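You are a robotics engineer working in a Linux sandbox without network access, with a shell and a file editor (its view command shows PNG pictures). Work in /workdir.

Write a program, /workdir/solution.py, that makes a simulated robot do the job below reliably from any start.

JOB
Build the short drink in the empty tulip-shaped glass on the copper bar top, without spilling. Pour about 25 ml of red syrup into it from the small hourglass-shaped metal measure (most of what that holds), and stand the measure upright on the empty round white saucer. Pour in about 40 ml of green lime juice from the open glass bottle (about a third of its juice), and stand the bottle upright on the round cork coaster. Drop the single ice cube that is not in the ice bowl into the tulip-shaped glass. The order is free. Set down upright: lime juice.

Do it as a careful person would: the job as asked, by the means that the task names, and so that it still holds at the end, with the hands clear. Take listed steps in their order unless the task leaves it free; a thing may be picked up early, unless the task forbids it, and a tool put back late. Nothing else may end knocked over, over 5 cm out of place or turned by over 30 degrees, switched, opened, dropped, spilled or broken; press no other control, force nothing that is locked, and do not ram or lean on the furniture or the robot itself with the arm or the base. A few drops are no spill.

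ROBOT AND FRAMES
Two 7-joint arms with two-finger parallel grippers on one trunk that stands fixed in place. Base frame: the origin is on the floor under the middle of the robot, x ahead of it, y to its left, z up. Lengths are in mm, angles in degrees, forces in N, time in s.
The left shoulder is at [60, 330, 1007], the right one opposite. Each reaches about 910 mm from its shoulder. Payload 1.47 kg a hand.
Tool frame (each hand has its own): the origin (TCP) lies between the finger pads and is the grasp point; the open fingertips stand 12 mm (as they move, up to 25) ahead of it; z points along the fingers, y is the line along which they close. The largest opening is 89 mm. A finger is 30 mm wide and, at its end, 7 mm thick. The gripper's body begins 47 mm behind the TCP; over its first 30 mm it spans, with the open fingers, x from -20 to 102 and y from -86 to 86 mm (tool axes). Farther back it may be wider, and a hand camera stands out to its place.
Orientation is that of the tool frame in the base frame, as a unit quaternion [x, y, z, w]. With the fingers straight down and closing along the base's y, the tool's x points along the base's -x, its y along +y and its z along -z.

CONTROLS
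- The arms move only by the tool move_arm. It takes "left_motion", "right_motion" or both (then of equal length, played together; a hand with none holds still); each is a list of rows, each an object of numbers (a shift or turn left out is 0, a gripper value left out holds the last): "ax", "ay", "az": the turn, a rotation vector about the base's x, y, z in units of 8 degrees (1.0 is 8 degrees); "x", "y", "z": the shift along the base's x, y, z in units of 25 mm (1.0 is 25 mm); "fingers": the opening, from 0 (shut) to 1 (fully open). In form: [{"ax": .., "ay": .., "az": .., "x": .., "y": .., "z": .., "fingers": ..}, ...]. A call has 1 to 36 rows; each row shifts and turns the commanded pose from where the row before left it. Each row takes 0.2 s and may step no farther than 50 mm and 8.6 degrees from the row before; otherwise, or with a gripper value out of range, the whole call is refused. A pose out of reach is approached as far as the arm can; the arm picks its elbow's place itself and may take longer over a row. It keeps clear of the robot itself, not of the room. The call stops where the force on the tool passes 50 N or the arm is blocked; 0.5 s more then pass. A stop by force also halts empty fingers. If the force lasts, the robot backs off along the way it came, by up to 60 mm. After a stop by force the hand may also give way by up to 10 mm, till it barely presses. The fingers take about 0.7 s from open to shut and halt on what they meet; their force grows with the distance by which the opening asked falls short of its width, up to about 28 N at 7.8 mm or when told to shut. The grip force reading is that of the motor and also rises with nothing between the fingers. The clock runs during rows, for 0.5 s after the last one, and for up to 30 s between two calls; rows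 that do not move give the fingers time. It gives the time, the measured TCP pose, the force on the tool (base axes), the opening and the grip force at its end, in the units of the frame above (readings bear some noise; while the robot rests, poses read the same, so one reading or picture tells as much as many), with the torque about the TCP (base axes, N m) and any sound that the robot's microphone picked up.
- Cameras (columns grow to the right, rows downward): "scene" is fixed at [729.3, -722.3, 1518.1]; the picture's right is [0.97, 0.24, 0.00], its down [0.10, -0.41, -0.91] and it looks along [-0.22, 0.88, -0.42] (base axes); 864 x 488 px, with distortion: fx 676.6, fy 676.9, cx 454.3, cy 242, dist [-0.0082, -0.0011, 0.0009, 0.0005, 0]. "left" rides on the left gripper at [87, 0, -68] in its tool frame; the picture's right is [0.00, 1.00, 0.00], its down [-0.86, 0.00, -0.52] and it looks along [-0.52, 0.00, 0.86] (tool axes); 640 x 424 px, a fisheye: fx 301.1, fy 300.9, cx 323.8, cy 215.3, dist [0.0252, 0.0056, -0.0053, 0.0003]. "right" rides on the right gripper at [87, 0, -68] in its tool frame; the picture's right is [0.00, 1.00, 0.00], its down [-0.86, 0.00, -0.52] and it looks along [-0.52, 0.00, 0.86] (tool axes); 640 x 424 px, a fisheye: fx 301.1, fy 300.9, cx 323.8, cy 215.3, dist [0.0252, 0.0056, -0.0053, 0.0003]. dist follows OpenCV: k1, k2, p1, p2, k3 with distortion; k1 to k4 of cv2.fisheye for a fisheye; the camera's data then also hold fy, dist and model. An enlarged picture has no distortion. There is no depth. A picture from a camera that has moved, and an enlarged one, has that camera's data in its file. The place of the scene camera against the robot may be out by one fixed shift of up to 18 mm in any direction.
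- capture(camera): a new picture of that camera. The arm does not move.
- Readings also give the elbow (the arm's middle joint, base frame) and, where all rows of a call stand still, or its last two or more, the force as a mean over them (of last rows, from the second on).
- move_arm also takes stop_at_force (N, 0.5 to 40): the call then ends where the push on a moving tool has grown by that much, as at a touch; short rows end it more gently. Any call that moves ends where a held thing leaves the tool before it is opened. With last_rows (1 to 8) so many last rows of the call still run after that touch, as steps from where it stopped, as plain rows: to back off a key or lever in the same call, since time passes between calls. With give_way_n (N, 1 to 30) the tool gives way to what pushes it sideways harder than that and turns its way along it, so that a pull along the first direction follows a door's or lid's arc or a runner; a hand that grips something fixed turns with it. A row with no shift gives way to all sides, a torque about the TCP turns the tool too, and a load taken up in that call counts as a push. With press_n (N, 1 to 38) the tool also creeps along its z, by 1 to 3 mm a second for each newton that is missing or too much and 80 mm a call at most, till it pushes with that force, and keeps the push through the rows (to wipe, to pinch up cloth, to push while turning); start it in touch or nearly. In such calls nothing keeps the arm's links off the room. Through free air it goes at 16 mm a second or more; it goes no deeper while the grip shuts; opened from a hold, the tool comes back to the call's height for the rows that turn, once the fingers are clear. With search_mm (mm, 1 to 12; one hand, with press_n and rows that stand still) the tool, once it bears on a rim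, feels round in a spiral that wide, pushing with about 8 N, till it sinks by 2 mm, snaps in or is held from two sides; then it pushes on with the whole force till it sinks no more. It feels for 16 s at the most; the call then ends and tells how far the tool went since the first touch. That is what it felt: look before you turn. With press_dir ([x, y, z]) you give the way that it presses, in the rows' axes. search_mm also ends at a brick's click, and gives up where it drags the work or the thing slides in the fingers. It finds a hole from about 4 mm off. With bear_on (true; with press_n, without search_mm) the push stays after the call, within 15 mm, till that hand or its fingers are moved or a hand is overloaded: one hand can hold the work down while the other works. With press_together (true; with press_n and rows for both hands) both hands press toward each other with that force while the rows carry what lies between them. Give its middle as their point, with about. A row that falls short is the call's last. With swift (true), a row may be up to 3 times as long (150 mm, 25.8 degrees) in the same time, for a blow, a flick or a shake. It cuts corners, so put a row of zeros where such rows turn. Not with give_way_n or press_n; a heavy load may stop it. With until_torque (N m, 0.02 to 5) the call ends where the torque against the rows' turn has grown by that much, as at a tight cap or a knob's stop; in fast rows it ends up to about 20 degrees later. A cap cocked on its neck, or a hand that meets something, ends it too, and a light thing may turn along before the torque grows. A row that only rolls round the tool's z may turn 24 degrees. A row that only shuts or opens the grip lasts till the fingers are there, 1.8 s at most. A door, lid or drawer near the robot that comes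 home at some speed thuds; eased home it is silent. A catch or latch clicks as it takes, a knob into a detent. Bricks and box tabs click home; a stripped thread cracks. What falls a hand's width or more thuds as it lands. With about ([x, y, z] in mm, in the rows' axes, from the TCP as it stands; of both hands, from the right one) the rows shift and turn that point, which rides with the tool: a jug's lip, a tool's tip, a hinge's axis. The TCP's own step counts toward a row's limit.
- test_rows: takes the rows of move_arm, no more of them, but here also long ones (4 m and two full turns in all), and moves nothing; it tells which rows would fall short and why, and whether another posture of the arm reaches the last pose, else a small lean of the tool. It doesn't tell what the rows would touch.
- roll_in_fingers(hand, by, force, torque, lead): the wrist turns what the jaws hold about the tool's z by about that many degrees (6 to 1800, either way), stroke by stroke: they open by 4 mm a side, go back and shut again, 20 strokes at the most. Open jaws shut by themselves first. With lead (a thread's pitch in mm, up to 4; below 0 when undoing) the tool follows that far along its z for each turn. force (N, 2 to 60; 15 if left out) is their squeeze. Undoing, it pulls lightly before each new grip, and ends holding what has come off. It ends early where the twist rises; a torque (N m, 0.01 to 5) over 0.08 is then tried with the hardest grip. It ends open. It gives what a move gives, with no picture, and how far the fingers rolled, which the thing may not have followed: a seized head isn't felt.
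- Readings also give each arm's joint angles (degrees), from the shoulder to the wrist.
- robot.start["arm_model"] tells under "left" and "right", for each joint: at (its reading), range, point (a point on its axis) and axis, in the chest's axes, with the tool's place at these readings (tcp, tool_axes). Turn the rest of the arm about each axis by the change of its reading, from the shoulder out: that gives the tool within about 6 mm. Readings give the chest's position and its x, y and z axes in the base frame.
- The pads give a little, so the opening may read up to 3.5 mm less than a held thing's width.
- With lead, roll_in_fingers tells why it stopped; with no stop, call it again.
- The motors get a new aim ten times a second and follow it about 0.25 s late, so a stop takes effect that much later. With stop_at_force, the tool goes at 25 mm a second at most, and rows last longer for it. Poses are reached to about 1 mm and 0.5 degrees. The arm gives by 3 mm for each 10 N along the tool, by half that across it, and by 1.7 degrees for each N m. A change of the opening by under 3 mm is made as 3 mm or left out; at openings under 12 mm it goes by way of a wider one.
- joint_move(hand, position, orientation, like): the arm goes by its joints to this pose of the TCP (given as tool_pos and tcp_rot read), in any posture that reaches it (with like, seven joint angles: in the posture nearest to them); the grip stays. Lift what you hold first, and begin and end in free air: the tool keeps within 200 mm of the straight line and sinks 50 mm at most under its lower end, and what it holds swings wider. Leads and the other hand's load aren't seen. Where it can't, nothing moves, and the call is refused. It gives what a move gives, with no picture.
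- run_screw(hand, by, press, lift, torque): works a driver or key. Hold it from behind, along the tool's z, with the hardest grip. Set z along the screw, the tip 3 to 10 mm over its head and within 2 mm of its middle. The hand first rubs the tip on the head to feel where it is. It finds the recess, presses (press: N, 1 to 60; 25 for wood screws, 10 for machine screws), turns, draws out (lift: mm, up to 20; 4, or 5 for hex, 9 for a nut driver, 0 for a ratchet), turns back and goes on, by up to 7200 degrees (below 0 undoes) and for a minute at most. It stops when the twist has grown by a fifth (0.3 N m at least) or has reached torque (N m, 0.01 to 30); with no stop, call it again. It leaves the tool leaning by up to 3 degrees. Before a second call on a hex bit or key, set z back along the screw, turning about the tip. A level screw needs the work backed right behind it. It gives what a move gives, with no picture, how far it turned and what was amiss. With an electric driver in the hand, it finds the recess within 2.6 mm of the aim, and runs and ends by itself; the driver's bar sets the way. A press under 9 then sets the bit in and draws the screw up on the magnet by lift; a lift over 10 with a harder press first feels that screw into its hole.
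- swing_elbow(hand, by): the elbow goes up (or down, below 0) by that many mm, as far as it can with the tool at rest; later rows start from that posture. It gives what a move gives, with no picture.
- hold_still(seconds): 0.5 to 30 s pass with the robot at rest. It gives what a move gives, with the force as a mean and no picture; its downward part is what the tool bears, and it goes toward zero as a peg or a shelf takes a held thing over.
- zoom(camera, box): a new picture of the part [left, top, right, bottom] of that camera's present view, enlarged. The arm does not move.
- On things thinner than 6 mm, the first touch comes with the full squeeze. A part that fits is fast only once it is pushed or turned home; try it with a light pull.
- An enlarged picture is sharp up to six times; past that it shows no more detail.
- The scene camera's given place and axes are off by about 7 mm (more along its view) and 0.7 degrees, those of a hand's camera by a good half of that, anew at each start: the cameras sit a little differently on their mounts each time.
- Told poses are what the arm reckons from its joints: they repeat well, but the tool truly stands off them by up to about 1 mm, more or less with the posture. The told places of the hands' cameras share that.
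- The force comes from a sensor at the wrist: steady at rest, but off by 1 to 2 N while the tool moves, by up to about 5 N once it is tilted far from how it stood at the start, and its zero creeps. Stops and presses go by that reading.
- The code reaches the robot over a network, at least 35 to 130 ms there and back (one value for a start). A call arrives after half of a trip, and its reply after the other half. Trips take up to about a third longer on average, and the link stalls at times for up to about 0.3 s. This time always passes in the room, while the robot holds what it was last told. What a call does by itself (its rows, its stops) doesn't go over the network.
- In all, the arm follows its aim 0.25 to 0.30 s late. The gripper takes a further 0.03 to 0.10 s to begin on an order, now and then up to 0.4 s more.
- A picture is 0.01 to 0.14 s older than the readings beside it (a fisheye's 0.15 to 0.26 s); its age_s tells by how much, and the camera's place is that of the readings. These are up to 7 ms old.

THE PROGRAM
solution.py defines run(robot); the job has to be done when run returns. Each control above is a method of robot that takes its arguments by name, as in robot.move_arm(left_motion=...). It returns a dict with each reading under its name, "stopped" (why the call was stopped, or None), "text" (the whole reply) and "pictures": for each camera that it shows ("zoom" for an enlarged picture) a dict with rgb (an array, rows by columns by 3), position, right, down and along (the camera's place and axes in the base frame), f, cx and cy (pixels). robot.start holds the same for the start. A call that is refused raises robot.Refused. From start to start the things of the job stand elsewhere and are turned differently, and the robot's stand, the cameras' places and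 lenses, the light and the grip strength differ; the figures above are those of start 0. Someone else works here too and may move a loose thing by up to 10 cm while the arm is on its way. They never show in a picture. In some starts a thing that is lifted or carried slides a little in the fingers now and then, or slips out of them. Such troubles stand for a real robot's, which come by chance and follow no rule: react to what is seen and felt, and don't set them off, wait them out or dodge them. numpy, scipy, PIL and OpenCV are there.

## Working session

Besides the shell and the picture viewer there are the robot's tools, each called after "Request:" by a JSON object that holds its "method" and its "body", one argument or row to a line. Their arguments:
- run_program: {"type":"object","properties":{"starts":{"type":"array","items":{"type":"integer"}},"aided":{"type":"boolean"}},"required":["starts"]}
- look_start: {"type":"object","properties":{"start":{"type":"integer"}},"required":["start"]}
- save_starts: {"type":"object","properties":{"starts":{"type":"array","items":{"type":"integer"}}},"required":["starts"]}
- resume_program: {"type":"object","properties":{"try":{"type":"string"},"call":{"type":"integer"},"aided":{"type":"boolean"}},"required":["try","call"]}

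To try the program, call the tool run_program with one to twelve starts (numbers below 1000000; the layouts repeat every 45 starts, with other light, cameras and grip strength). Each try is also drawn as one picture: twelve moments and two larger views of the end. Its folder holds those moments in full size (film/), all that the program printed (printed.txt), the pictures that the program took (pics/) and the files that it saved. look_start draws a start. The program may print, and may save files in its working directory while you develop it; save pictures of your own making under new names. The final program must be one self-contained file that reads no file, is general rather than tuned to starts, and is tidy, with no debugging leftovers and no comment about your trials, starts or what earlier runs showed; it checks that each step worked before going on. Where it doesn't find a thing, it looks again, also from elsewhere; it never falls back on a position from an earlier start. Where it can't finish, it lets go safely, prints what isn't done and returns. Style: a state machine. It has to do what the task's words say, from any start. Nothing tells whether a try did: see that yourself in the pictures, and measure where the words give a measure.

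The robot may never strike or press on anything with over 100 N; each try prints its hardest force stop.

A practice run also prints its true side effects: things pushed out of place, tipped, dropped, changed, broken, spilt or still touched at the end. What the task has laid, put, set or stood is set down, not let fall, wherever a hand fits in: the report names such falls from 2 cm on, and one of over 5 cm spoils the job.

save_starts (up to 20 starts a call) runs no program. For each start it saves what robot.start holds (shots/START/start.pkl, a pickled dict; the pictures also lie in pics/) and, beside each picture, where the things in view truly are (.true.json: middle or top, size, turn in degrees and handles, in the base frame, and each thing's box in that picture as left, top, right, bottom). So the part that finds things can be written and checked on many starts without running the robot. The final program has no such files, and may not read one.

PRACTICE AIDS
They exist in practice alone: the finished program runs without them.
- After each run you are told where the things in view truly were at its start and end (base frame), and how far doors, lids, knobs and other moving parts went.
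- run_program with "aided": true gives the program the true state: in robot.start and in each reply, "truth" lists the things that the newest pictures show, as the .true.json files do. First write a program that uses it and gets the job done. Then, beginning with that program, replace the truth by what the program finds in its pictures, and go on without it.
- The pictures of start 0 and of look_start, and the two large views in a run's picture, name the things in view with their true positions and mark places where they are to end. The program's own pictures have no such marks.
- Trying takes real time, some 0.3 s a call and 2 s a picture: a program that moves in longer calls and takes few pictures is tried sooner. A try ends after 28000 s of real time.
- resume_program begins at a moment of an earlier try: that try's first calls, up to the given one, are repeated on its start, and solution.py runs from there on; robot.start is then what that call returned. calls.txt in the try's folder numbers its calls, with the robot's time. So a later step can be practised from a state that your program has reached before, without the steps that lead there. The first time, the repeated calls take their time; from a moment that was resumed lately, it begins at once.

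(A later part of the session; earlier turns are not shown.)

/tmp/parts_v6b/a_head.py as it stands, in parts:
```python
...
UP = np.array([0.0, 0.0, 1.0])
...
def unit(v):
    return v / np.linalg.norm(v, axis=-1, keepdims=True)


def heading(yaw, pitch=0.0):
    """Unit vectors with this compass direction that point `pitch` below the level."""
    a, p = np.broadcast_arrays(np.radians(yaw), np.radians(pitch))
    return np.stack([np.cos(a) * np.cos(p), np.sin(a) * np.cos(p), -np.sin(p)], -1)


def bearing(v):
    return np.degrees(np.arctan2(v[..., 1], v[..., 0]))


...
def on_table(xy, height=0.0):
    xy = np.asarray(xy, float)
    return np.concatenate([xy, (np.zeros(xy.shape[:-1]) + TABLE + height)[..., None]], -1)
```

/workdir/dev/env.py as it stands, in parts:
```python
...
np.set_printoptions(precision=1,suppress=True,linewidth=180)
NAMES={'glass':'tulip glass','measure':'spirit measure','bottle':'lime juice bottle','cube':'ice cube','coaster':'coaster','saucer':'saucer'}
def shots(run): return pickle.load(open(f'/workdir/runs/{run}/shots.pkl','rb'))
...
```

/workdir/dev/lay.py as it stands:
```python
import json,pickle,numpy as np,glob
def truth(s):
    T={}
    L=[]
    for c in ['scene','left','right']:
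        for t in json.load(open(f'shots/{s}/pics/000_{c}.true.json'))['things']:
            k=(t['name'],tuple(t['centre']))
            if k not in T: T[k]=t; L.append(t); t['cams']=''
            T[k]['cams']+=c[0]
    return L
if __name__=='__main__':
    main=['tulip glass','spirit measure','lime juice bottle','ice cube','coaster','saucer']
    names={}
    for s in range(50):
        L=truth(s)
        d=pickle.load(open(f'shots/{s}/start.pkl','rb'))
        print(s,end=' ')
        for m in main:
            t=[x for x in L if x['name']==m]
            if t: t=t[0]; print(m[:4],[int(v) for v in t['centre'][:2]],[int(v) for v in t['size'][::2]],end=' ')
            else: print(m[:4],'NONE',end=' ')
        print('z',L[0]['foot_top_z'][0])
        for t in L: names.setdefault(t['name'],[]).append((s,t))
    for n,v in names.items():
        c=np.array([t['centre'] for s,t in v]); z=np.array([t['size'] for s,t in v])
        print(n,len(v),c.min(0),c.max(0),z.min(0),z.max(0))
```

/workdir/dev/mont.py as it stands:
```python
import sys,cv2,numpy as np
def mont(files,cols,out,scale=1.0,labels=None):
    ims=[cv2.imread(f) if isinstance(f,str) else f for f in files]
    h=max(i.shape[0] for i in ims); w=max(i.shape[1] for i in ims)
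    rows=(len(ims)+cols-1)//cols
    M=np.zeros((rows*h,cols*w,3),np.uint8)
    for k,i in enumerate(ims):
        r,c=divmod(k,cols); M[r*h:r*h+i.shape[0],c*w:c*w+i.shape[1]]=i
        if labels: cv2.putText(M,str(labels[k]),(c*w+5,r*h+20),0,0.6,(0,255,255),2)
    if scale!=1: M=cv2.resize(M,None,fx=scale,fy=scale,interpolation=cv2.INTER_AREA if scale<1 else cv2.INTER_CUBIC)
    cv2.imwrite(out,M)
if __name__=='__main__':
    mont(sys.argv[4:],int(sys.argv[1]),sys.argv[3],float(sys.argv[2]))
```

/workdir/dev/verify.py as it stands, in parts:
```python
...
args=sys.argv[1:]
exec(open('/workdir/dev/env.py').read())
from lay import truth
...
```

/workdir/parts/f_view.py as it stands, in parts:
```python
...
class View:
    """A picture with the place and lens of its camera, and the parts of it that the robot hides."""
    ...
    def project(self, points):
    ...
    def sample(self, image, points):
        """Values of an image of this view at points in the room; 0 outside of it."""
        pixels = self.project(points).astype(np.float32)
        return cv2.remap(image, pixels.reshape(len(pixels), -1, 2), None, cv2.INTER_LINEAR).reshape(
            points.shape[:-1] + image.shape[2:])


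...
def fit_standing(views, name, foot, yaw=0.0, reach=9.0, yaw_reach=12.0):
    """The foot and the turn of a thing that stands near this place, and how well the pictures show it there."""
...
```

View /workdir/view/a.png

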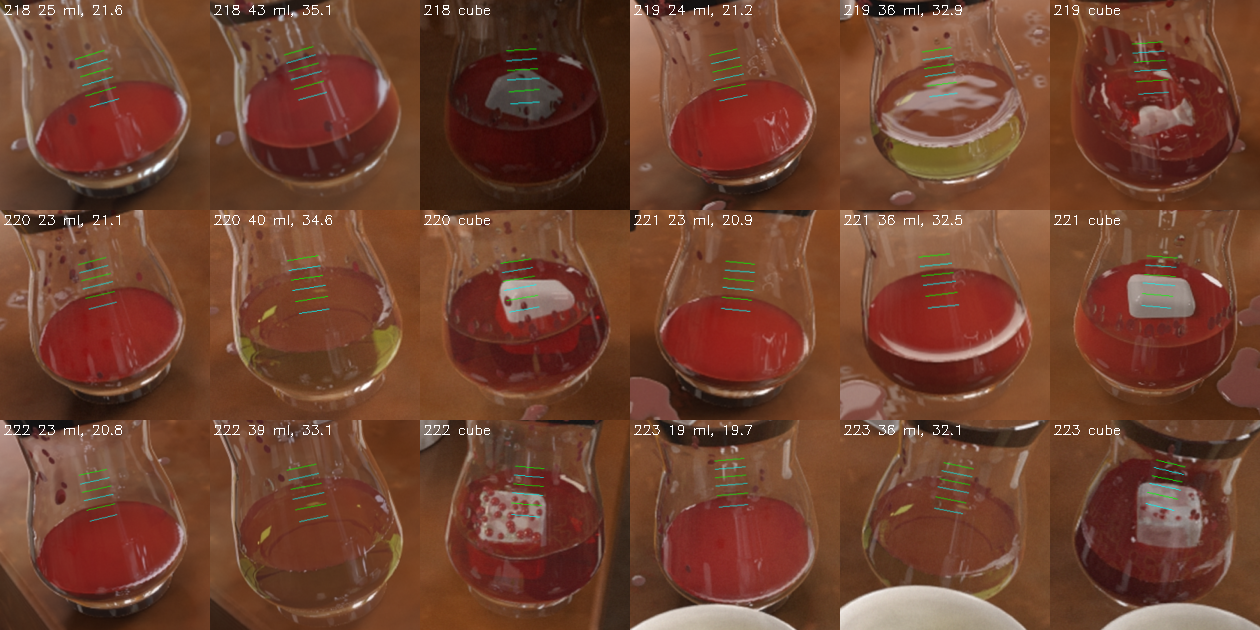

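```bash
cd /workdir; export OMP_NUM_THREADS=1 OPENBLAS_NUM_THREADS=1; cat > /tmp/strip2.py <<'EOF'
import sys,json
args=sys.argv[1:]
exec(open('/workdir/dev/env.py').read())
rows=[]
for a in args:
    d=glob.glob(f'/workdir/runs/{a.split(":")[0]}_start{a.split(":")[1]}')[0]
    fs=sorted(glob.glob(d+'/pics/*zoom.png'))
    ims=[]
    for f in (fs[0],fs[1],fs[3],fs[5]):
        im=cv2.resize(cv2.imread(f),(340,340),interpolation=cv2.INTER_AREA); cv2.putText(im,a+' '+f.split('/')[-1][:3],(3,14),0,0.5,(255,255,255),1); ims.append(im)
    rows.append(np.hstack(ims))
cv2.imwrite('/workdir/view/b.png',np.vstack(rows))
EOF
python3 /tmp/strip2.py 092:221 091:214 092:223 092:219
```

```text
(no output)
```

View /workdir/view/b.png

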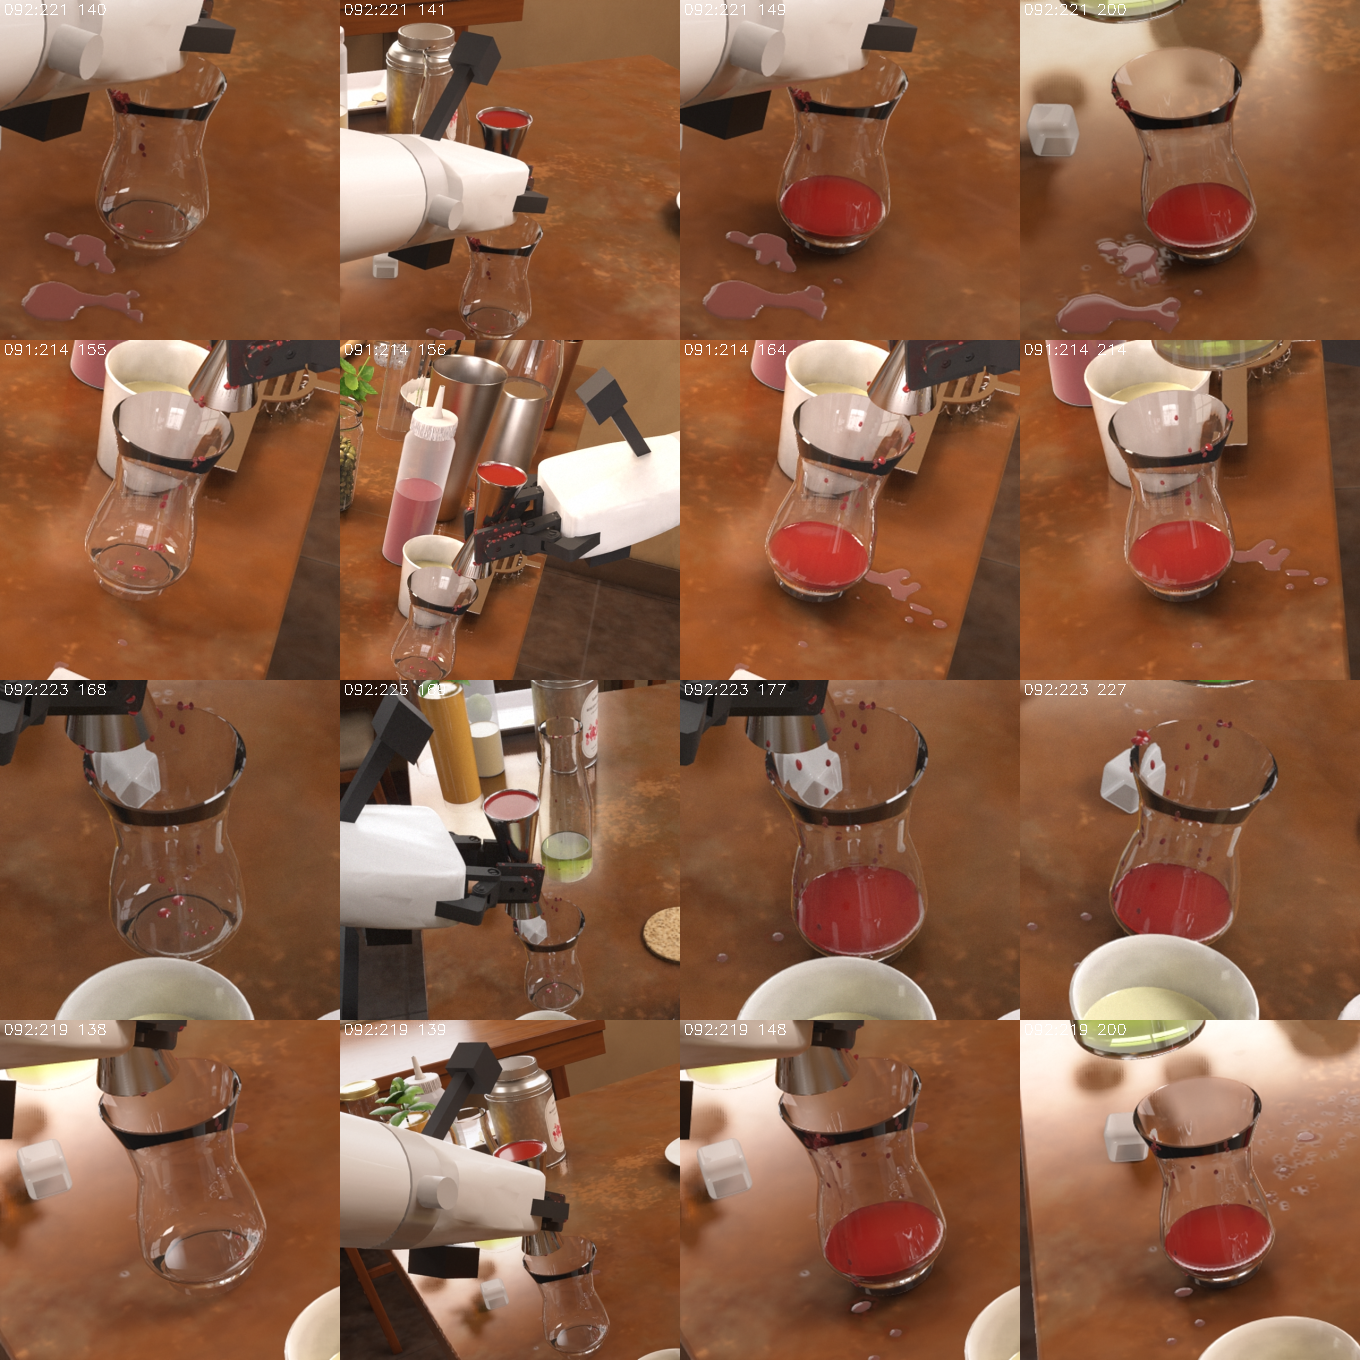

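```bash
cd /workdir; export OMP_NUM_THREADS=1 OPENBLAS_NUM_THREADS=1; grep -n "swift" runs/092_start223/calls.txt | cut -c1-600; sed -n 130,136p runs/092_start223/calls.txt | cut -c1-200; ls runs/092_start223; ls runs/092_start223/pics | wc -l; ls runs/092_start223/pics | tail -60 | tr '\n' ' '
```

```text
130 235.5 s move_arm
131 243.4 s move_arm
132 251.3 s move_arm
133 257.6 s move_arm
134 260.5 s joint_move
135 262.1 s joint_move
136 263.3 s joint_move
calls.txt
film
film.png
pics
printed.txt
solution.py
104
091_right.json 091_right.png 094_right.json 094_right.png 098_right.json 098_right.png 101_right.json 101_right.png 106_right.json 106_right.png 110_right.json 110_right.png 113_right.json 113_right.png 122_right.json 122_right.png 134_right.json 134_right.png 147_left.json 147_left.png 168_zoom.json 168_zoom.png 169_zoom.json 169_zoom.png 170_zoom.json 170_zoom.png 177_zoom.json 177_zoom.png 190_zoom.json 190_zoom.png 200_left.json 200_left.png 216_left.json 216_left.png 227_zoom.json 227_zoom.png 228_zoom.json 228_zoom.png 231_zoom.json 231_zoom.png 235_zoom.json 235_zoom.png 239_zoom.json 239_zoom.png 244_zoom.json 244_zoom.png 248_zoom.json 248_zoom.png 260_zoom.json 260_zoom.png 270_left.json 270_left.png 279_left.json 279_left.png 291_zoom.json 291_zoom.png 292_zoom.json 292_zoom.png 298_zoom.json 298_zoom.png 
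```

```bash
cd /workdir; export OMP_NUM_THREADS=1 OPENBLAS_NUM_THREADS=1; cat > /tmp/q43.py <<'EOF'
# bottle level before (reach picture) and after (picture after letting go), unrolled side wall
import sys,json
args=sys.argv[1:]
exec(open('/workdir/dev/env.py').read())
from lay import truth
def load(f):
    p=json.load(open(f)); p['rgb']=cv2.imread(f[:-4]+'png')[...,::-1].copy(); return View(p,'zoom',np.array([[0,0,-5000.,1]]))
rows=[]
for a in args:
    run,s=a.split(':'); s=int(s); d=f'/workdir/runs/{run}_start{s}'
    T={t['name']:t for t in truth(s%45)}
    b=on_table(T['lime juice bottle']['centre'][:2]); c=on_table(T['coaster']['centre'][:2],6.)
    fs=sorted(glob.glob(d+'/pics/*.json')); fs=[f for f in fs if 'zoom' not in f and 'scene' not in f and int(f.split('/')[-1][:3])>100]
    ims=[]
    for foot in (b,c):
        best=None
        for f in fs:
            v=load(f); dist=np.linalg.norm(v.position-foot)
            if dist>330 or unit(foot+40*UP-v.position)@v.axes[2]<0.8: continue
            ft,_,m=fit_standing([v],'bottle',foot,reach=12.)
            if best is None or m>best[0]: best=(m,v,ft,f)
        if best is None: ims.append(np.zeros((300,200,3),np.uint8)); continue
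        m,v,ft,f=best
        z=np.linspace(50,0,300)[:,None,None]; arc=heading(bearing(v.position-ft)+np.linspace(-50,50,200))
        im=v.sample(v.rgb,ft+z*UP+34.5*arc)[...,::-1].copy()
        for h in range(5,50,5): cv2.line(im,(0,300-6*h),(20 if h%10 else 40,300-6*h),(255,255,0),1)
        cv2.putText(im,f'{s} {f.split("/")[-1][:3]} m{m:.2f}',(3,14),0,0.45,(255,255,255),1); ims.append(im)
    rows.append(np.hstack(ims))
rows+=[np.zeros_like(rows[0])]*(-len(rows)%3)
cv2.imwrite('/workdir/view/b.png',np.vstack([np.hstack(rows[i:i+3]) for i in range(0,len(rows),3)]))
EOF
python3 /tmp/q43.py 091:213 091:214 091:215 091:216 091:217 091:257 092:218 092:219 092:220 092:221 092:222 092:223
```

```text
(no output)
```

View /workdir/view/b.png

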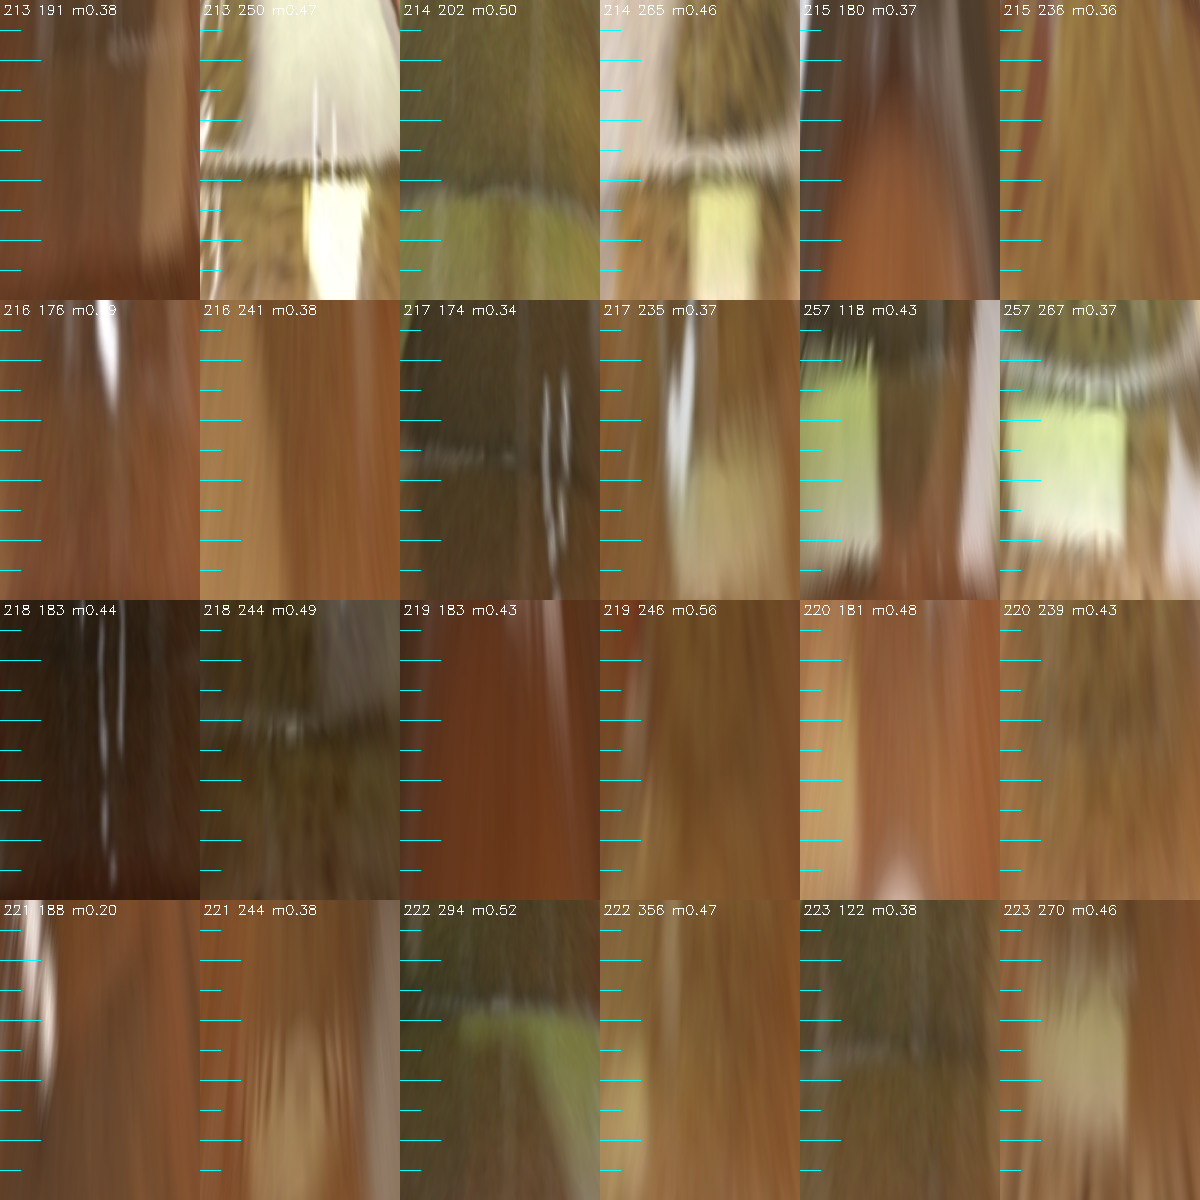

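Request:
{"method": "run_program", "body": {
  "starts": [224,225,226,240,253,256]
}}

```text
start 224: the program ran to its end; ended at 636 s after 372 calls; force stops 0; side effects: spilled 8 ml or g; something was spilt; picture: runs/093_start224/film.png
truly, at the start (base frame, mm): spirit measure middle [516.0, 224.0, 984.0], turned -25.0 degrees; tulip glass middle [520.0, 117.0, 995.0], turned 106.0 degrees; saucer middle [834.0, 357.0, 950.0], turned 29.0 degrees; lime juice bottle middle [417.0, 221.0, 1025.0], turned 73.0 degrees; coaster middle [841.0, 50.0, 943.0], turned -100.0 degrees; ice cube middle [515.0, -89.0, 952.0], turned -175.0 degrees; mint sprig middle [438.0, 390.0, 1106.0], turned 64.0 degrees; tin lid middle [666.0, -156.0, 1085.0], turned 118.0 degrees; nozzle cap middle [525.0, -288.0, 1113.0], turned 90.0 degrees; juice cup middle [472.0, -182.0, 975.0], turned 90.0 degrees; bottle cap middle [406.0, 516.0, 1106.0], turned 100.0 degrees; long mocktail middle [438.0, 390.0, 1018.0], turned 90.0 degrees; tea tin middle [666.0, -156.0, 1015.0], turned 118.0 degrees; hibiscus syrup bottle middle [525.0, -288.0, 1021.0], turned 90.0 degrees; nozzle cap middle [489.0, 486.0, 1113.0], turned 90.0 degrees; glass bottle middle [406.0, 516.0, 1025.0], turned 100.0 degrees
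truly, at the end (base frame, mm): spirit measure middle [825.0, 347.0, 990.0], turned 27.0 degrees; tulip glass middle [520.0, 117.0, 995.0], turned 106.0 degrees; saucer middle [834.0, 357.0, 950.0], turned 29.0 degrees; lime juice bottle middle [841.0, 49.0, 1030.0], turned 44.0 degrees; coaster middle [841.0, 50.0, 943.0], turned -100.0 degrees; ice cube middle [522.0, 114.0, 969.0], turned -172.0 degrees; bottle cap middle [406.0, 516.0, 1106.0], turned 100.0 degrees; nozzle cap middle [489.0, 486.0, 1113.0], turned 90.0 degrees; tea carafe middle [460.0, -660.0, 1065.0], turned 90.0 degrees; tin lid middle [627.0, 485.0, 1085.0], turned 59.0 degrees; steel straw middle [435.0, -780.0, 1043.0], turned 108.0 degrees; steel straw middle [440.0, -788.0, 1043.0], turned -38.0 degrees; steel straw middle [414.0, -810.0, 1044.0], turned -144.0 degrees; mint sprig middle [438.0, 390.0, 1106.0], turned 64.0 degrees; shaker top middle [450.0, -535.0, 1004.0], turned 90.0 degrees; highball glass middle [630.0, -635.0, 1018.0], turned 90.0 degrees
Setback in state BRING: the left arm did not get through: stopped in row 8 (left hand): the held thing left the tool; the commanded pose is now the measured one.

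start 225: the program ran to its end; ended at 439 s after 242 calls; force stops 0; side effects: none; picture: runs/093_start225/film.png
truly, at the start (base frame, mm): spirit measure middle [508.0, 177.0, 984.0], turned 177.0 degrees; tulip glass middle [387.0, 43.0, 995.0], turned -2.0 degrees; saucer middle [849.0, 90.0, 950.0], turned -63.0 degrees; lime juice bottle middle [420.0, 165.0, 1025.0], turned -62.0 degrees; coaster middle [606.0, 126.0, 943.0], turned -75.0 degrees; ice cube middle [435.0, -62.0, 952.0], turned 4.0 degrees; mint sprig middle [438.0, 390.0, 1106.0], turned 64.0 degrees; long mocktail middle [438.0, 390.0, 1018.0], turned 90.0 degrees; nozzle cap middle [525.0, -288.0, 1113.0], turned 90.0 degrees; bottle cap middle [406.0, 516.0, 1106.0], turned 100.0 degrees; juice cup middle [472.0, -182.0, 975.0], turned 90.0 degrees; nozzle cap middle [489.0, 486.0, 1113.0], turned 90.0 degrees; hibiscus syrup bottle middle [525.0, -288.0, 1021.0], turned 90.0 degrees; tin lid middle [666.0, -156.0, 1085.0], turned 118.0 degrees; tea syrup bottle middle [489.0, 486.0, 1021.0], turned 90.0 degrees; glass bottle middle [406.0, 516.0, 1025.0], turned 100.0 degrees
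truly, at the end (base frame, mm): spirit measure middle [847.0, 91.0, 990.0], turned 86.0 degrees; tulip glass middle [387.0, 43.0, 995.0], turned -2.0 degrees; saucer middle [849.0, 90.0, 950.0], turned -63.0 degrees; lime juice bottle middle [608.0, 124.0, 1030.0], turned -83.0 degrees; coaster middle [606.0, 126.0, 943.0], turned -75.0 degrees; bottle cap middle [406.0, 516.0, 1106.0], turned 100.0 degrees; nozzle cap middle [489.0, 486.0, 1113.0], turned 90.0 degrees; tea carafe middle [460.0, -660.0, 1065.0], turned 90.0 degrees; tin lid middle [627.0, 485.0, 1085.0], turned 59.0 degrees; steel straw middle [435.0, -780.0, 1043.0], turned 108.0 degrees; steel straw middle [440.0, -788.0, 1043.0], turned -38.0 degrees; steel straw middle [414.0, -810.0, 1044.0], turned -144.0 degrees; mint sprig middle [438.0, 390.0, 1106.0], turned 64.0 degrees; shaker top middle [450.0, -535.0, 1004.0], turned 90.0 degrees; highball glass middle [630.0, -635.0, 1018.0], turned 90.0 degrees; tea syrup bottle middle [489.0, 486.0, 1021.0], turned 90.0 degrees

start 226: the program ran to its end; ended at 433 s after 243 calls; force stops 0; side effects: none; picture: runs/093_start226/film.png
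truly, at the start (base frame, mm): spirit measure middle [456.0, 192.0, 984.0], turned -145.0 degrees; tulip glass middle [492.0, -54.0, 995.0], turned 11.0 degrees; saucer middle [869.0, 243.0, 950.0], turned 94.0 degrees; lime juice bottle middle [563.0, 307.0, 1025.0], turned 102.0 degrees; coaster middle [659.0, 160.0, 943.0], turned 73.0 degrees; ice cube middle [532.0, 47.0, 952.0], turned 57.0 degrees; mint sprig middle [438.0, 390.0, 1106.0], turned 64.0 degrees; long mocktail middle [438.0, 390.0, 1018.0], turned 90.0 degrees; nozzle cap middle [525.0, -288.0, 1113.0], turned 90.0 degrees; bottle cap middle [406.0, 516.0, 1106.0], turned 100.0 degrees; juice cup middle [472.0, -182.0, 975.0], turned 90.0 degrees; nozzle cap middle [489.0, 486.0, 1113.0], turned 90.0 degrees; hibiscus syrup bottle middle [525.0, -288.0, 1021.0], turned 90.0 degrees; cocktail strainer middle [418.0, -271.0, 947.0], turned 90.0 degrees; glass bottle middle [406.0, 516.0, 1025.0], turned 100.0 degrees; tea syrup bottle middle [489.0, 486.0, 1021.0], turned 90.0 degrees
truly, at the end (base frame, mm): spirit measure middle [871.0, 243.0, 990.0], turned -153.0 degrees; tulip glass middle [492.0, -54.0, 995.0], turned 11.0 degrees; saucer middle [869.0, 243.0, 950.0], turned 94.0 degrees; lime juice bottle middle [660.0, 160.0, 1030.0], turned 77.0 degrees; coaster middle [659.0, 160.0, 943.0], turned 73.0 degrees; bottle cap middle [406.0, 516.0, 1106.0], turned 100.0 degrees; nozzle cap middle [489.0, 486.0, 1113.0], turned 90.0 degrees; tea carafe middle [460.0, -660.0, 1065.0], turned 90.0 degrees; tin lid middle [627.0, 485.0, 1085.0], turned 59.0 degrees; steel straw middle [435.0, -780.0, 1043.0], turned 108.0 degrees; steel straw middle [440.0, -788.0, 1043.0], turned -38.0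 degrees; steel straw middle [415.0, -810.0, 1044.0], turned -144.0 degrees; mint sprig middle [438.0, 390.0, 1106.0], turned 64.0 degrees; shaker top middle [450.0, -535.0, 1004.0], turned 90.0 degrees; highball glass middle [630.0, -635.0, 1018.0], turned 90.0 degrees; tea syrup bottle middle [489.0, 486.0, 1021.0], turned 90.0 degrees

start 240: the program ran to its end; ended at 676 s after 369 calls; force stops 0; side effects: none; picture: runs/093_start240/film.png
truly, at the start (base frame, mm): spirit measure middle [612.0, 333.0, 984.0], turned 158.0 degrees; tulip glass middle [559.0, 95.0, 995.0], turned -157.0 degrees; saucer middle [756.0, 224.0, 950.0], turned 150.0 degrees; lime juice bottle middle [403.0, 16.0, 1025.0], turned 136.0 degrees; coaster middle [762.0, 26.0, 943.0], turned -73.0 degrees; ice cube middle [474.0, 114.0, 952.0], turned -111.0 degrees; bottle cap middle [406.0, 516.0, 1106.0], turned 100.0 degrees; nozzle cap middle [489.0, 486.0, 1113.0], turned 90.0 degrees; nozzle cap middle [525.0, -288.0, 1113.0], turned 90.0 degrees; mint sprig middle [438.0, 390.0, 1106.0], turned 64.0 degrees; glass bottle middle [406.0, 516.0, 1025.0], turned 100.0 degrees; juice cup middle [472.0, -182.0, 975.0], turned 90.0 degrees; hibiscus syrup bottle middle [525.0, -288.0, 1021.0], turned 90.0 degrees; tea syrup bottle middle [489.0, 486.0, 1021.0], turned 90.0 degrees; tin lid middle [666.0, -156.0, 1085.0], turned 118.0 degrees; cocktail strainer middle [418.0, -271.0, 947.0], turned 90.0 degrees
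truly, at the end (base frame, mm): spirit measure middle [757.0, 224.0, 990.0], turned 124.0 degrees; tulip glass middle [559.0, 95.0, 995.0], turned -157.0 degrees; saucer middle [756.0, 224.0, 950.0], turned 150.0 degrees; lime juice bottle middle [764.0, 26.0, 1030.0], turned 135.0 degrees; coaster middle [762.0, 26.0, 943.0], turned -73.0 degrees; bottle cap middle [406.0, 516.0, 1106.0], turned 100.0 degrees; nozzle cap middle [489.0, 486.0, 1113.0], turned 90.0 degrees; tea carafe middle [460.0, -660.0, 1065.0], turned 90.0 degrees; tin lid middle [627.0, 485.0, 1085.0], turned 59.0 degrees; steel straw middle [435.0, -780.0, 1043.0], turned 108.0 degrees; steel straw middle [440.0, -788.0, 1043.0], turned -38.0 degrees; steel straw middle [414.0, -810.0, 1044.0], turned -144.0 degrees; mint sprig middle [438.0, 390.0, 1106.0], turned 64.0 degrees; shaker top middle [450.0, -535.0, 1004.0], turned 90.0 degrees; highball glass middle [630.0, -635.0, 1018.0], turned 90.0 degrees; tea syrup bottle middle [489.0, 486.0, 1021.0], turned 90.0 degrees
Setback in state POUR: the measure has sunk in the fingers.

start 253: the program ran to its end; ended at 458 s after 246 calls; force stops 0; side effects: none; picture: runs/093_start253/film.png
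truly, at the start (base frame, mm): spirit measure middle [703.0, 310.0, 984.0], turned -152.0 degrees; tulip glass middle [431.0, -18.0, 995.0], turned 27.0 degrees; saucer middle [875.0, 149.0, 950.0], turned -180.0 degrees; lime juice bottle middle [566.0, 317.0, 1025.0], turned 74.0 degrees; coaster middle [583.0, 45.0, 943.0], turned 177.0 degrees; ice cube middle [501.0, -108.0, 952.0], turned -147.0 degrees; mint sprig middle [438.0, 390.0, 1106.0], turned 64.0 degrees; long mocktail middle [438.0, 390.0, 1018.0], turned 90.0 degrees; bottle cap middle [406.0, 516.0, 1106.0], turned 100.0 degrees; nozzle cap middle [525.0, -288.0, 1113.0], turned 90.0 degrees; nozzle cap middle [489.0, 486.0, 1113.0], turned 90.0 degrees; juice cup middle [472.0, -182.0, 975.0], turned 90.0 degrees; glass bottle middle [406.0, 516.0, 1025.0], turned 100.0 degrees; hibiscus syrup bottle middle [525.0, -288.0, 1021.0], turned 90.0 degrees; tea syrup bottle middle [489.0, 486.0, 1021.0], turned 90.0 degrees; tin lid middle [666.0, -156.0, 1085.0], turned 118.0 degrees
truly, at the end (base frame, mm): spirit measure middle [876.0, 149.0, 990.0], turned 163.0 degrees; tulip glass middle [431.0, -18.0, 995.0], turned 27.0 degrees; saucer middle [875.0, 149.0, 950.0], turned -180.0 degrees; lime juice bottle middle [584.0, 43.0, 1030.0], turned 1.0 degrees; coaster middle [583.0, 45.0, 943.0], turned 177.0 degrees; bottle cap middle [406.0, 516.0, 1106.0], turned 100.0 degrees; nozzle cap middle [489.0, 486.0, 1113.0], turned 90.0 degrees; tea carafe middle [460.0, -660.0, 1065.0], turned 90.0 degrees; tin lid middle [627.0, 485.0, 1085.0], turned 59.0 degrees; steel straw middle [435.0, -780.0, 1043.0], turned 108.0 degrees; steel straw middle [440.0, -788.0, 1043.0], turned -38.0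 degrees; steel straw middle [415.0, -810.0, 1044.0], turned -144.0 degrees; mint sprig middle [438.0, 390.0, 1106.0], turned 64.0 degrees; shaker top middle [450.0, -535.0, 1004.0], turned 90.0 degrees; highball glass middle [630.0, -635.0, 1018.0], turned 90.0 degrees; tea syrup bottle middle [489.0, 486.0, 1021.0], turned 90.0 degrees
truly, parts that move: tea cupboard drawer slides from 0 (shut) to 475 (open) mm: 0 at the start, 0 to 0 on the way, 0 at the end

start 256: the program ran to its end; ended at 657 s after 363 calls; force stops 0; side effects: none; picture: runs/093_start256/film.png
truly, at the start (base frame, mm): spirit measure middle [629.0, -224.0, 984.0], turned 23.0 degrees; tulip glass middle [554.0, -391.0, 995.0], turned 120.0 degrees; saucer middle [806.0, -113.0, 950.0], turned 144.0 degrees; lime juice bottle middle [565.0, -73.0, 1025.0], turned 159.0 degrees; coaster middle [860.0, -366.0, 943.0], turned 127.0 degrees; ice cube middle [582.0, -150.0, 952.0], turned -73.0 degrees; mint sprig middle [438.0, -10.0, 1106.0], turned 64.0 degrees; bottle cap middle [406.0, 116.0, 1106.0], turned 100.0 degrees; nozzle cap middle [489.0, 86.0, 1113.0], turned 90.0 degrees; long mocktail middle [438.0, -10.0, 1018.0], turned 90.0 degrees; glass bottle middle [406.0, 116.0, 1025.0], turned 100.0 degrees; tea syrup bottle middle [489.0, 86.0, 1021.0], turned 90.0 degrees; tin lid middle [627.0, 85.0, 1085.0], turned 59.0 degrees; tea tin middle [627.0, 85.0, 1015.0], turned 59.0 degrees; lime middle [495.0, 241.0, 968.0], turned 93.0 degrees
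truly, at the end (base frame, mm): spirit measure middle [807.0, -114.0, 990.0], turned 45.0 degrees; tulip glass middle [554.0, -391.0, 995.0], turned 120.0 degrees; saucer middle [806.0, -113.0, 950.0], turned 144.0 degrees; lime juice bottle middle [864.0, -368.0, 1030.0], turned 76.0 degrees; coaster middle [860.0, -366.0, 943.0], turned 127.0 degrees; nozzle cap middle [525.0, -688.0, 1113.0], turned 90.0 degrees; tin lid middle [666.0, -556.0, 1085.0], turned 118.0 degrees; hibiscus syrup bottle middle [525.0, -688.0, 1021.0], turned 90.0 degrees; shaker tin middle [515.0, -820.0, 1027.0], turned 90.0 degrees; juice cup middle [472.0, -582.0, 975.0], turned 90.0 degrees; tea tin middle [666.0, -556.0, 1015.0], turned 118.0 degrees; cocktail strainer middle [418.0, -671.0, 947.0], turned 90.0 degrees; cardamom jar middle [665.0, -775.0, 1000.0], turned 90.0 degrees
Setback in state POUR: the level of the drink is not seen where it was.
```

```bash
cd /workdir; export OMP_NUM_THREADS=1 OPENBLAS_NUM_THREADS=1; python3 dev/verify.py 093; cat runs/093_start224/calls.txt | awk '{printf "%s:%s:%s ", $1,$2,$4}' | cut -c1500-4200; ls runs/093_start224/pics | grep png | tr '\n' ' '
```

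```text
224 syrup 0.0->19.2 mm: 22 | juice 18.6->30.3 mm: 0 5 22 36 | before cube 31.5 mm = 60 ml | total 57
225 syrup 0.0->18.3 mm: 20 | juice 19.7->30.8 mm: 0 5 19 34 | before cube 30.4 mm = 57 ml | total 58
226 syrup 0.0->19.6 mm: 23 | juice 19.9->33.1 mm: 0 5 26 33 41 | before cube 32.0 mm = 62 ml | total 65
240 syrup 0.0->19.4 mm: 23 | juice 20.0->32.1 mm: 0 3 23 29 37 | before cube 31.5 mm = 60 ml | total 62
253 syrup 0.0->19.7 mm: 24 | juice 20.0->33.5 mm: 0 8 25 35 41 | before cube 33.7 mm = 67 ml | total 66
256 syrup 0.0->20.2 mm: 25 | before cube 19.4 mm = 23 ml | juice 19.9->31.8 mm: 0 0 26 34 37 | before cube 30.8 mm = 58 ml | total 61
.8:joint_move 85:86.9:hold_still 86:87.1:capture 87:88.8:joint_move 88:89.8:hold_still 89:89.9:capture 90:92.2:joint_move 91:93.2:hold_still 92:93.3:capture 93:94.9:joint_move 94:96.0:hold_still 95:96.0:capture 96:127.4:move_arm 97:129.2:joint_move 98:130.8:joint_move 99:132.1:joint_move 100:133.5:joint_move 101:134.6:hold_still 102:134.7:capture 103:137.4:move_arm 104:140.1:move_arm 105:144.3:move_arm 106:147.8:move_arm 107:149.4:hold_still 108:151.4:move_arm 109:154.0:move_arm 110:155.8:joint_move 111:157.2:joint_move 112:158.5:joint_move 113:159.9:joint_move 114:161.0:hold_still 115:161.1:capture 116:162.2:hold_still 117:162.2:capture 118:163.9:joint_move 119:165.3:joint_move 120:166.3:hold_still 121:166.4:capture 122:168.2:joint_move 123:169.7:joint_move 124:171.5:joint_move 125:172.6:hold_still 126:172.7:capture 127:174.1:joint_move 128:175.2:hold_still 129:175.3:capture 130:176.9:joint_move 131:178.2:joint_move 132:179.2:hold_still 133:179.3:capture 134:180.9:joint_move 135:182.0:hold_still 136:182.1:capture 137:184.0:joint_move 138:185.1:hold_still 139:185.1:capture 140:186.9:joint_move 141:188.1:joint_move 142:189.1:hold_still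 143:189.2:capture 144:191.4:joint_move 145:192.4:hold_still 146:192.5:capture 147:194.8:joint_move 148:195.8:hold_still 149:195.9:capture 150:197.8:joint_move 151:198.8:hold_still 152:198.9:capture 153:200.5:joint_move 154:201.8:joint_move 155:202.8:hold_still 156:202.9:capture 157:205.2:joint_move 158:206.3:hold_still 159:206.3:capture 160:208.1:joint_move 161:209.2:hold_still 162:209.2:capture 163:211.6:joint_move 164:212.6:hold_still 165:212.7:capture 166:214.8:joint_move 167:216.2:joint_move 168:217.5:joint_move 169:218.8:joint_move 170:220.2:joint_move 171:221.2:hold_still 172:221.3:capture 173:223.6:joint_move 174:224.7:hold_still 175:224.8:capture 176:227.2:joint_move 177:228.2:joint_move 178:229.3:hold_still 179:229.3:capture 180:231.2:joint_move 181:232.5:joint_move 182:233.6:hold_still 183:233.6:capture 184:235.7:joint_move 185:236.8:hold_still 186:236.9:capture 187:238.7:joint_move 188:239.8:hold_still 189:239.9:capture 190:241.6:joint_move 191:242.7:hold_still 192:242.8:capture 193:244.2:joint_move 194:246.6:joint_move 195:247.6:hold_still 196:247.7:capture 197:250.1:joint_move 198:251.2:hold_still 199:251.2:capture 200:253.6:joint_move 201:254.7:hold_still 202:254.8:capture 203:286.7:move_arm 204:289.6:joint_move 205:291.2:joint_move 206:292.3:hold_still 207:292.4:capture 208:295.9:move_arm 209:298.5:move_arm 210:300.3:move_arm 211:304.4:move_arm 212:308.2:move_arm 213:311.2:move_arm 214:317.2:move_arm 215:318.8:move_arm 216:321.4:move_arm 217:322.5:hold_still 218:322.6:capture 219:324.8:joint_move 220:326.2:m
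000_left.png 000_right.png 000_scene.png 002_left.png 004_right.png 015_left.png 021_right.png 025_left.png 034_left.png 038_left.png 042_left.png 047_left.png 051_left.png 054_left.png 058_left.png 061_left.png 065_left.png 068_left.png 073_right.png 080_right.png 084_right.png 087_right.png 091_right.png 094_right.png 098_right.png 101_right.png 105_right.png 108_right.png 112_right.png 121_left.png 136_left.png 139_right.png 143_left.png 149_right.png 152_left.png 156_left.png 160_left.png 163_left.png 167_left.png 171_left.png 174_left.png 177_left.png 182_left.png 185_left.png 188_left.png 192_right.png 199_right.png 203_right.png 207_right.png 211_right.png 215_right.png 218_right.png 221_right.png 225_right.png 229_right.png 232_right.png 238_left.png 251_left.png 261_left.png 277_zoom.png 278_zoom.png 279_zoom.png 286_zoom.png 296_zoom.png 305_left.png 323_left.png 335_zoom.png 336_zoom.png 338_zoom.png 343_zoom.png 347_zoom.png 351_zoom.png 356_zoom.png 368_zoom.png 377_left.png 391_left.png 403_zoom.png 404_zoom.png 410_zoom.png 
```

View /workdir/runs/093_start224/film.png

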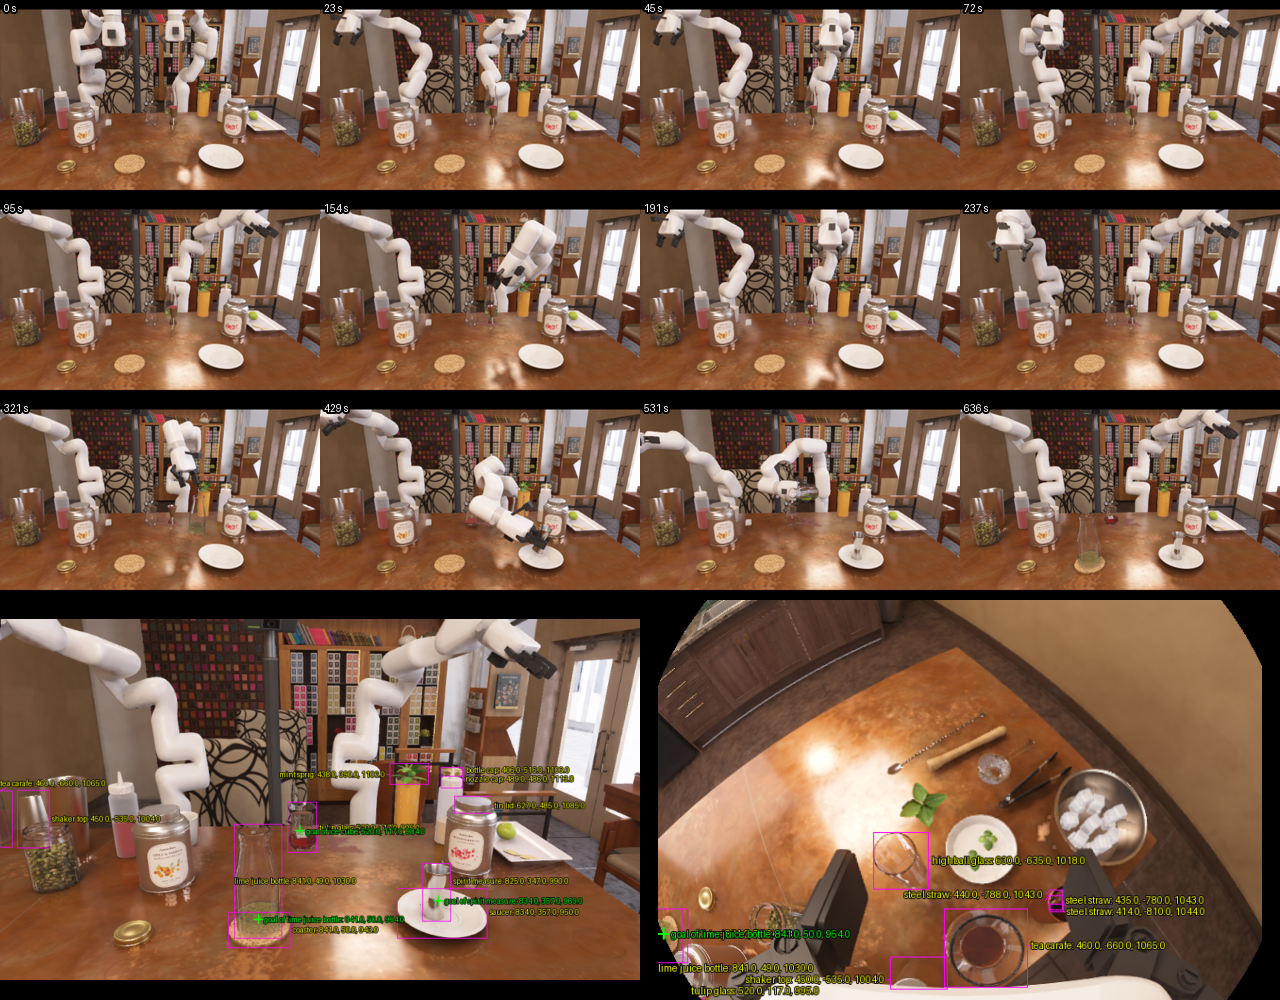

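View /workdir/view/a.png

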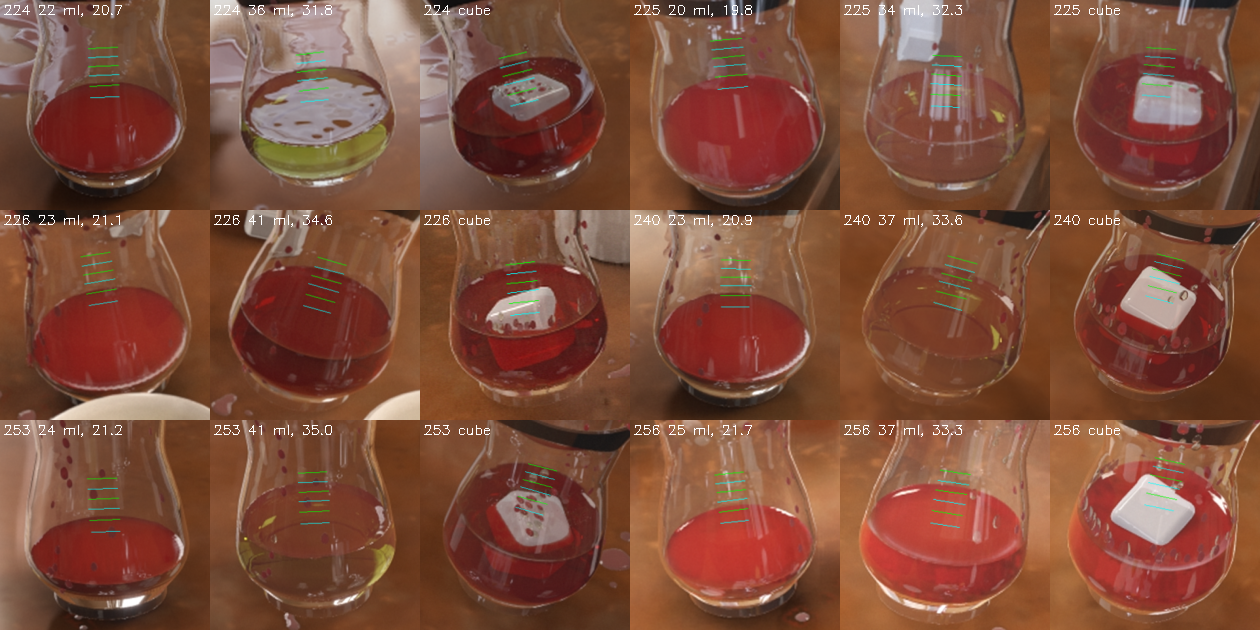

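```bash
cd /workdir; export OMP_NUM_THREADS=1 OPENBLAS_NUM_THREADS=1; cat > /tmp/q44.py <<'EOF'
import sys,json
exec(open('/workdir/dev/env.py').read())
def load(f):
    p=json.load(open(f)); p['rgb']=cv2.imread(f[:-4]+'png')[...,::-1].copy(); return View(p,'zoom',np.array([[0,0,-5000.,1]]))
d='/workdir/runs/093_start224/pics/'
ims=[]
for n in ('047_left','121_left','156_left','160_left','163_left','171_left','174_left','185_left','238_left','251_left','261_left','278_zoom'):
    v=load(d+n+'.json'); p=np.array([505,224,975.]); c=v.project(p); h=v.focal[0]*110/np.linalg.norm(p-v.position)
    if 'zoom' in n: im=v.rgb[...,::-1]
    else: im=cv2.warpAffine(v.rgb[...,::-1].copy(),np.array([[1,0,h-c[0]],[0,1,h-c[1]]]),(int(2*h),int(2*h)))
    im=cv2.resize(im,(340,340),interpolation=cv2.INTER_CUBIC); cv2.putText(im,n,(3,14),0,0.5,(255,255,255),1); ims.append(im)
    if n[:3] in('121','238','251','261'): print(n,v.position,'pitch %.0f'%(np.degrees(-np.arcsin(v.axes[2][2]))-31),'yaw %.0f'%bearing(v.axes[2]))
cv2.imwrite('/workdir/view/b.png',np.vstack([np.hstack(ims[i:i+4]) for i in range(0,12,4)]))
EOF
python3 /tmp/q44.py; cat runs/093_start224/calls.txt | awk '{printf "%s:%s:%s ", $1,$2,$4}' | cut -c4150-5200
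```

```text
121_left [ 517.2  224.5 1215.4] pitch 58 yaw 40
238_left [ 413.3  216.4 1266.1] pitch 56 yaw -123
251_left [ 608.6  313.5 1261.9] pitch 56 yaw -141
261_left [ 451.5  199.8 1171.8] pitch 17 yaw 20
 218:322.6:capture 219:324.8:joint_move 220:326.2:move_arm 221:328.2:joint_move 222:330.6:joint_move 223:332.0:joint_move 224:333.4:joint_move 225:335.5:joint_move 226:336.7:joint_move 227:337.8:hold_still 228:337.9:capture 229:341.6:move_arm 230:344.2:move_arm 231:348.4:move_arm 232:357.2:move_arm 233:364.6:move_arm 234:371.5:move_arm 235:378.3:move_arm 236:384.7:move_arm 237:387.0:joint_move 238:388.8:joint_move 239:390.9:joint_move 240:392.5:hold_still 241:392.6:zoom 242:392.8:zoom 243:393.0:zoom 244:396.4:move_arm 245:398.4:move_arm 246:400.4:hold_still 247:403.6:move_arm 248:405.2:hold_still 249:405.3:zoom 250:407.5:joint_move 251:408.8:joint_move 252:410.2:joint_move 253:412.6:move_arm 254:418.4:move_arm 255:421.0:move_arm 256:422.8:joint_move 257:424.6:joint_move 258:426.2:hold_still 259:426.3:zoom 260:429.4:joint_move 261:430.9:joint_move 262:435.8:move_arm 263:437.1:move_arm 264:439.1:move_arm 265:441.7:move_arm 266:442.7:hold_still 267:442.8:capture 268:444.4:joint_move 269:445.5:joint_move 270:447.1:joint_move 271:449.2:join
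```

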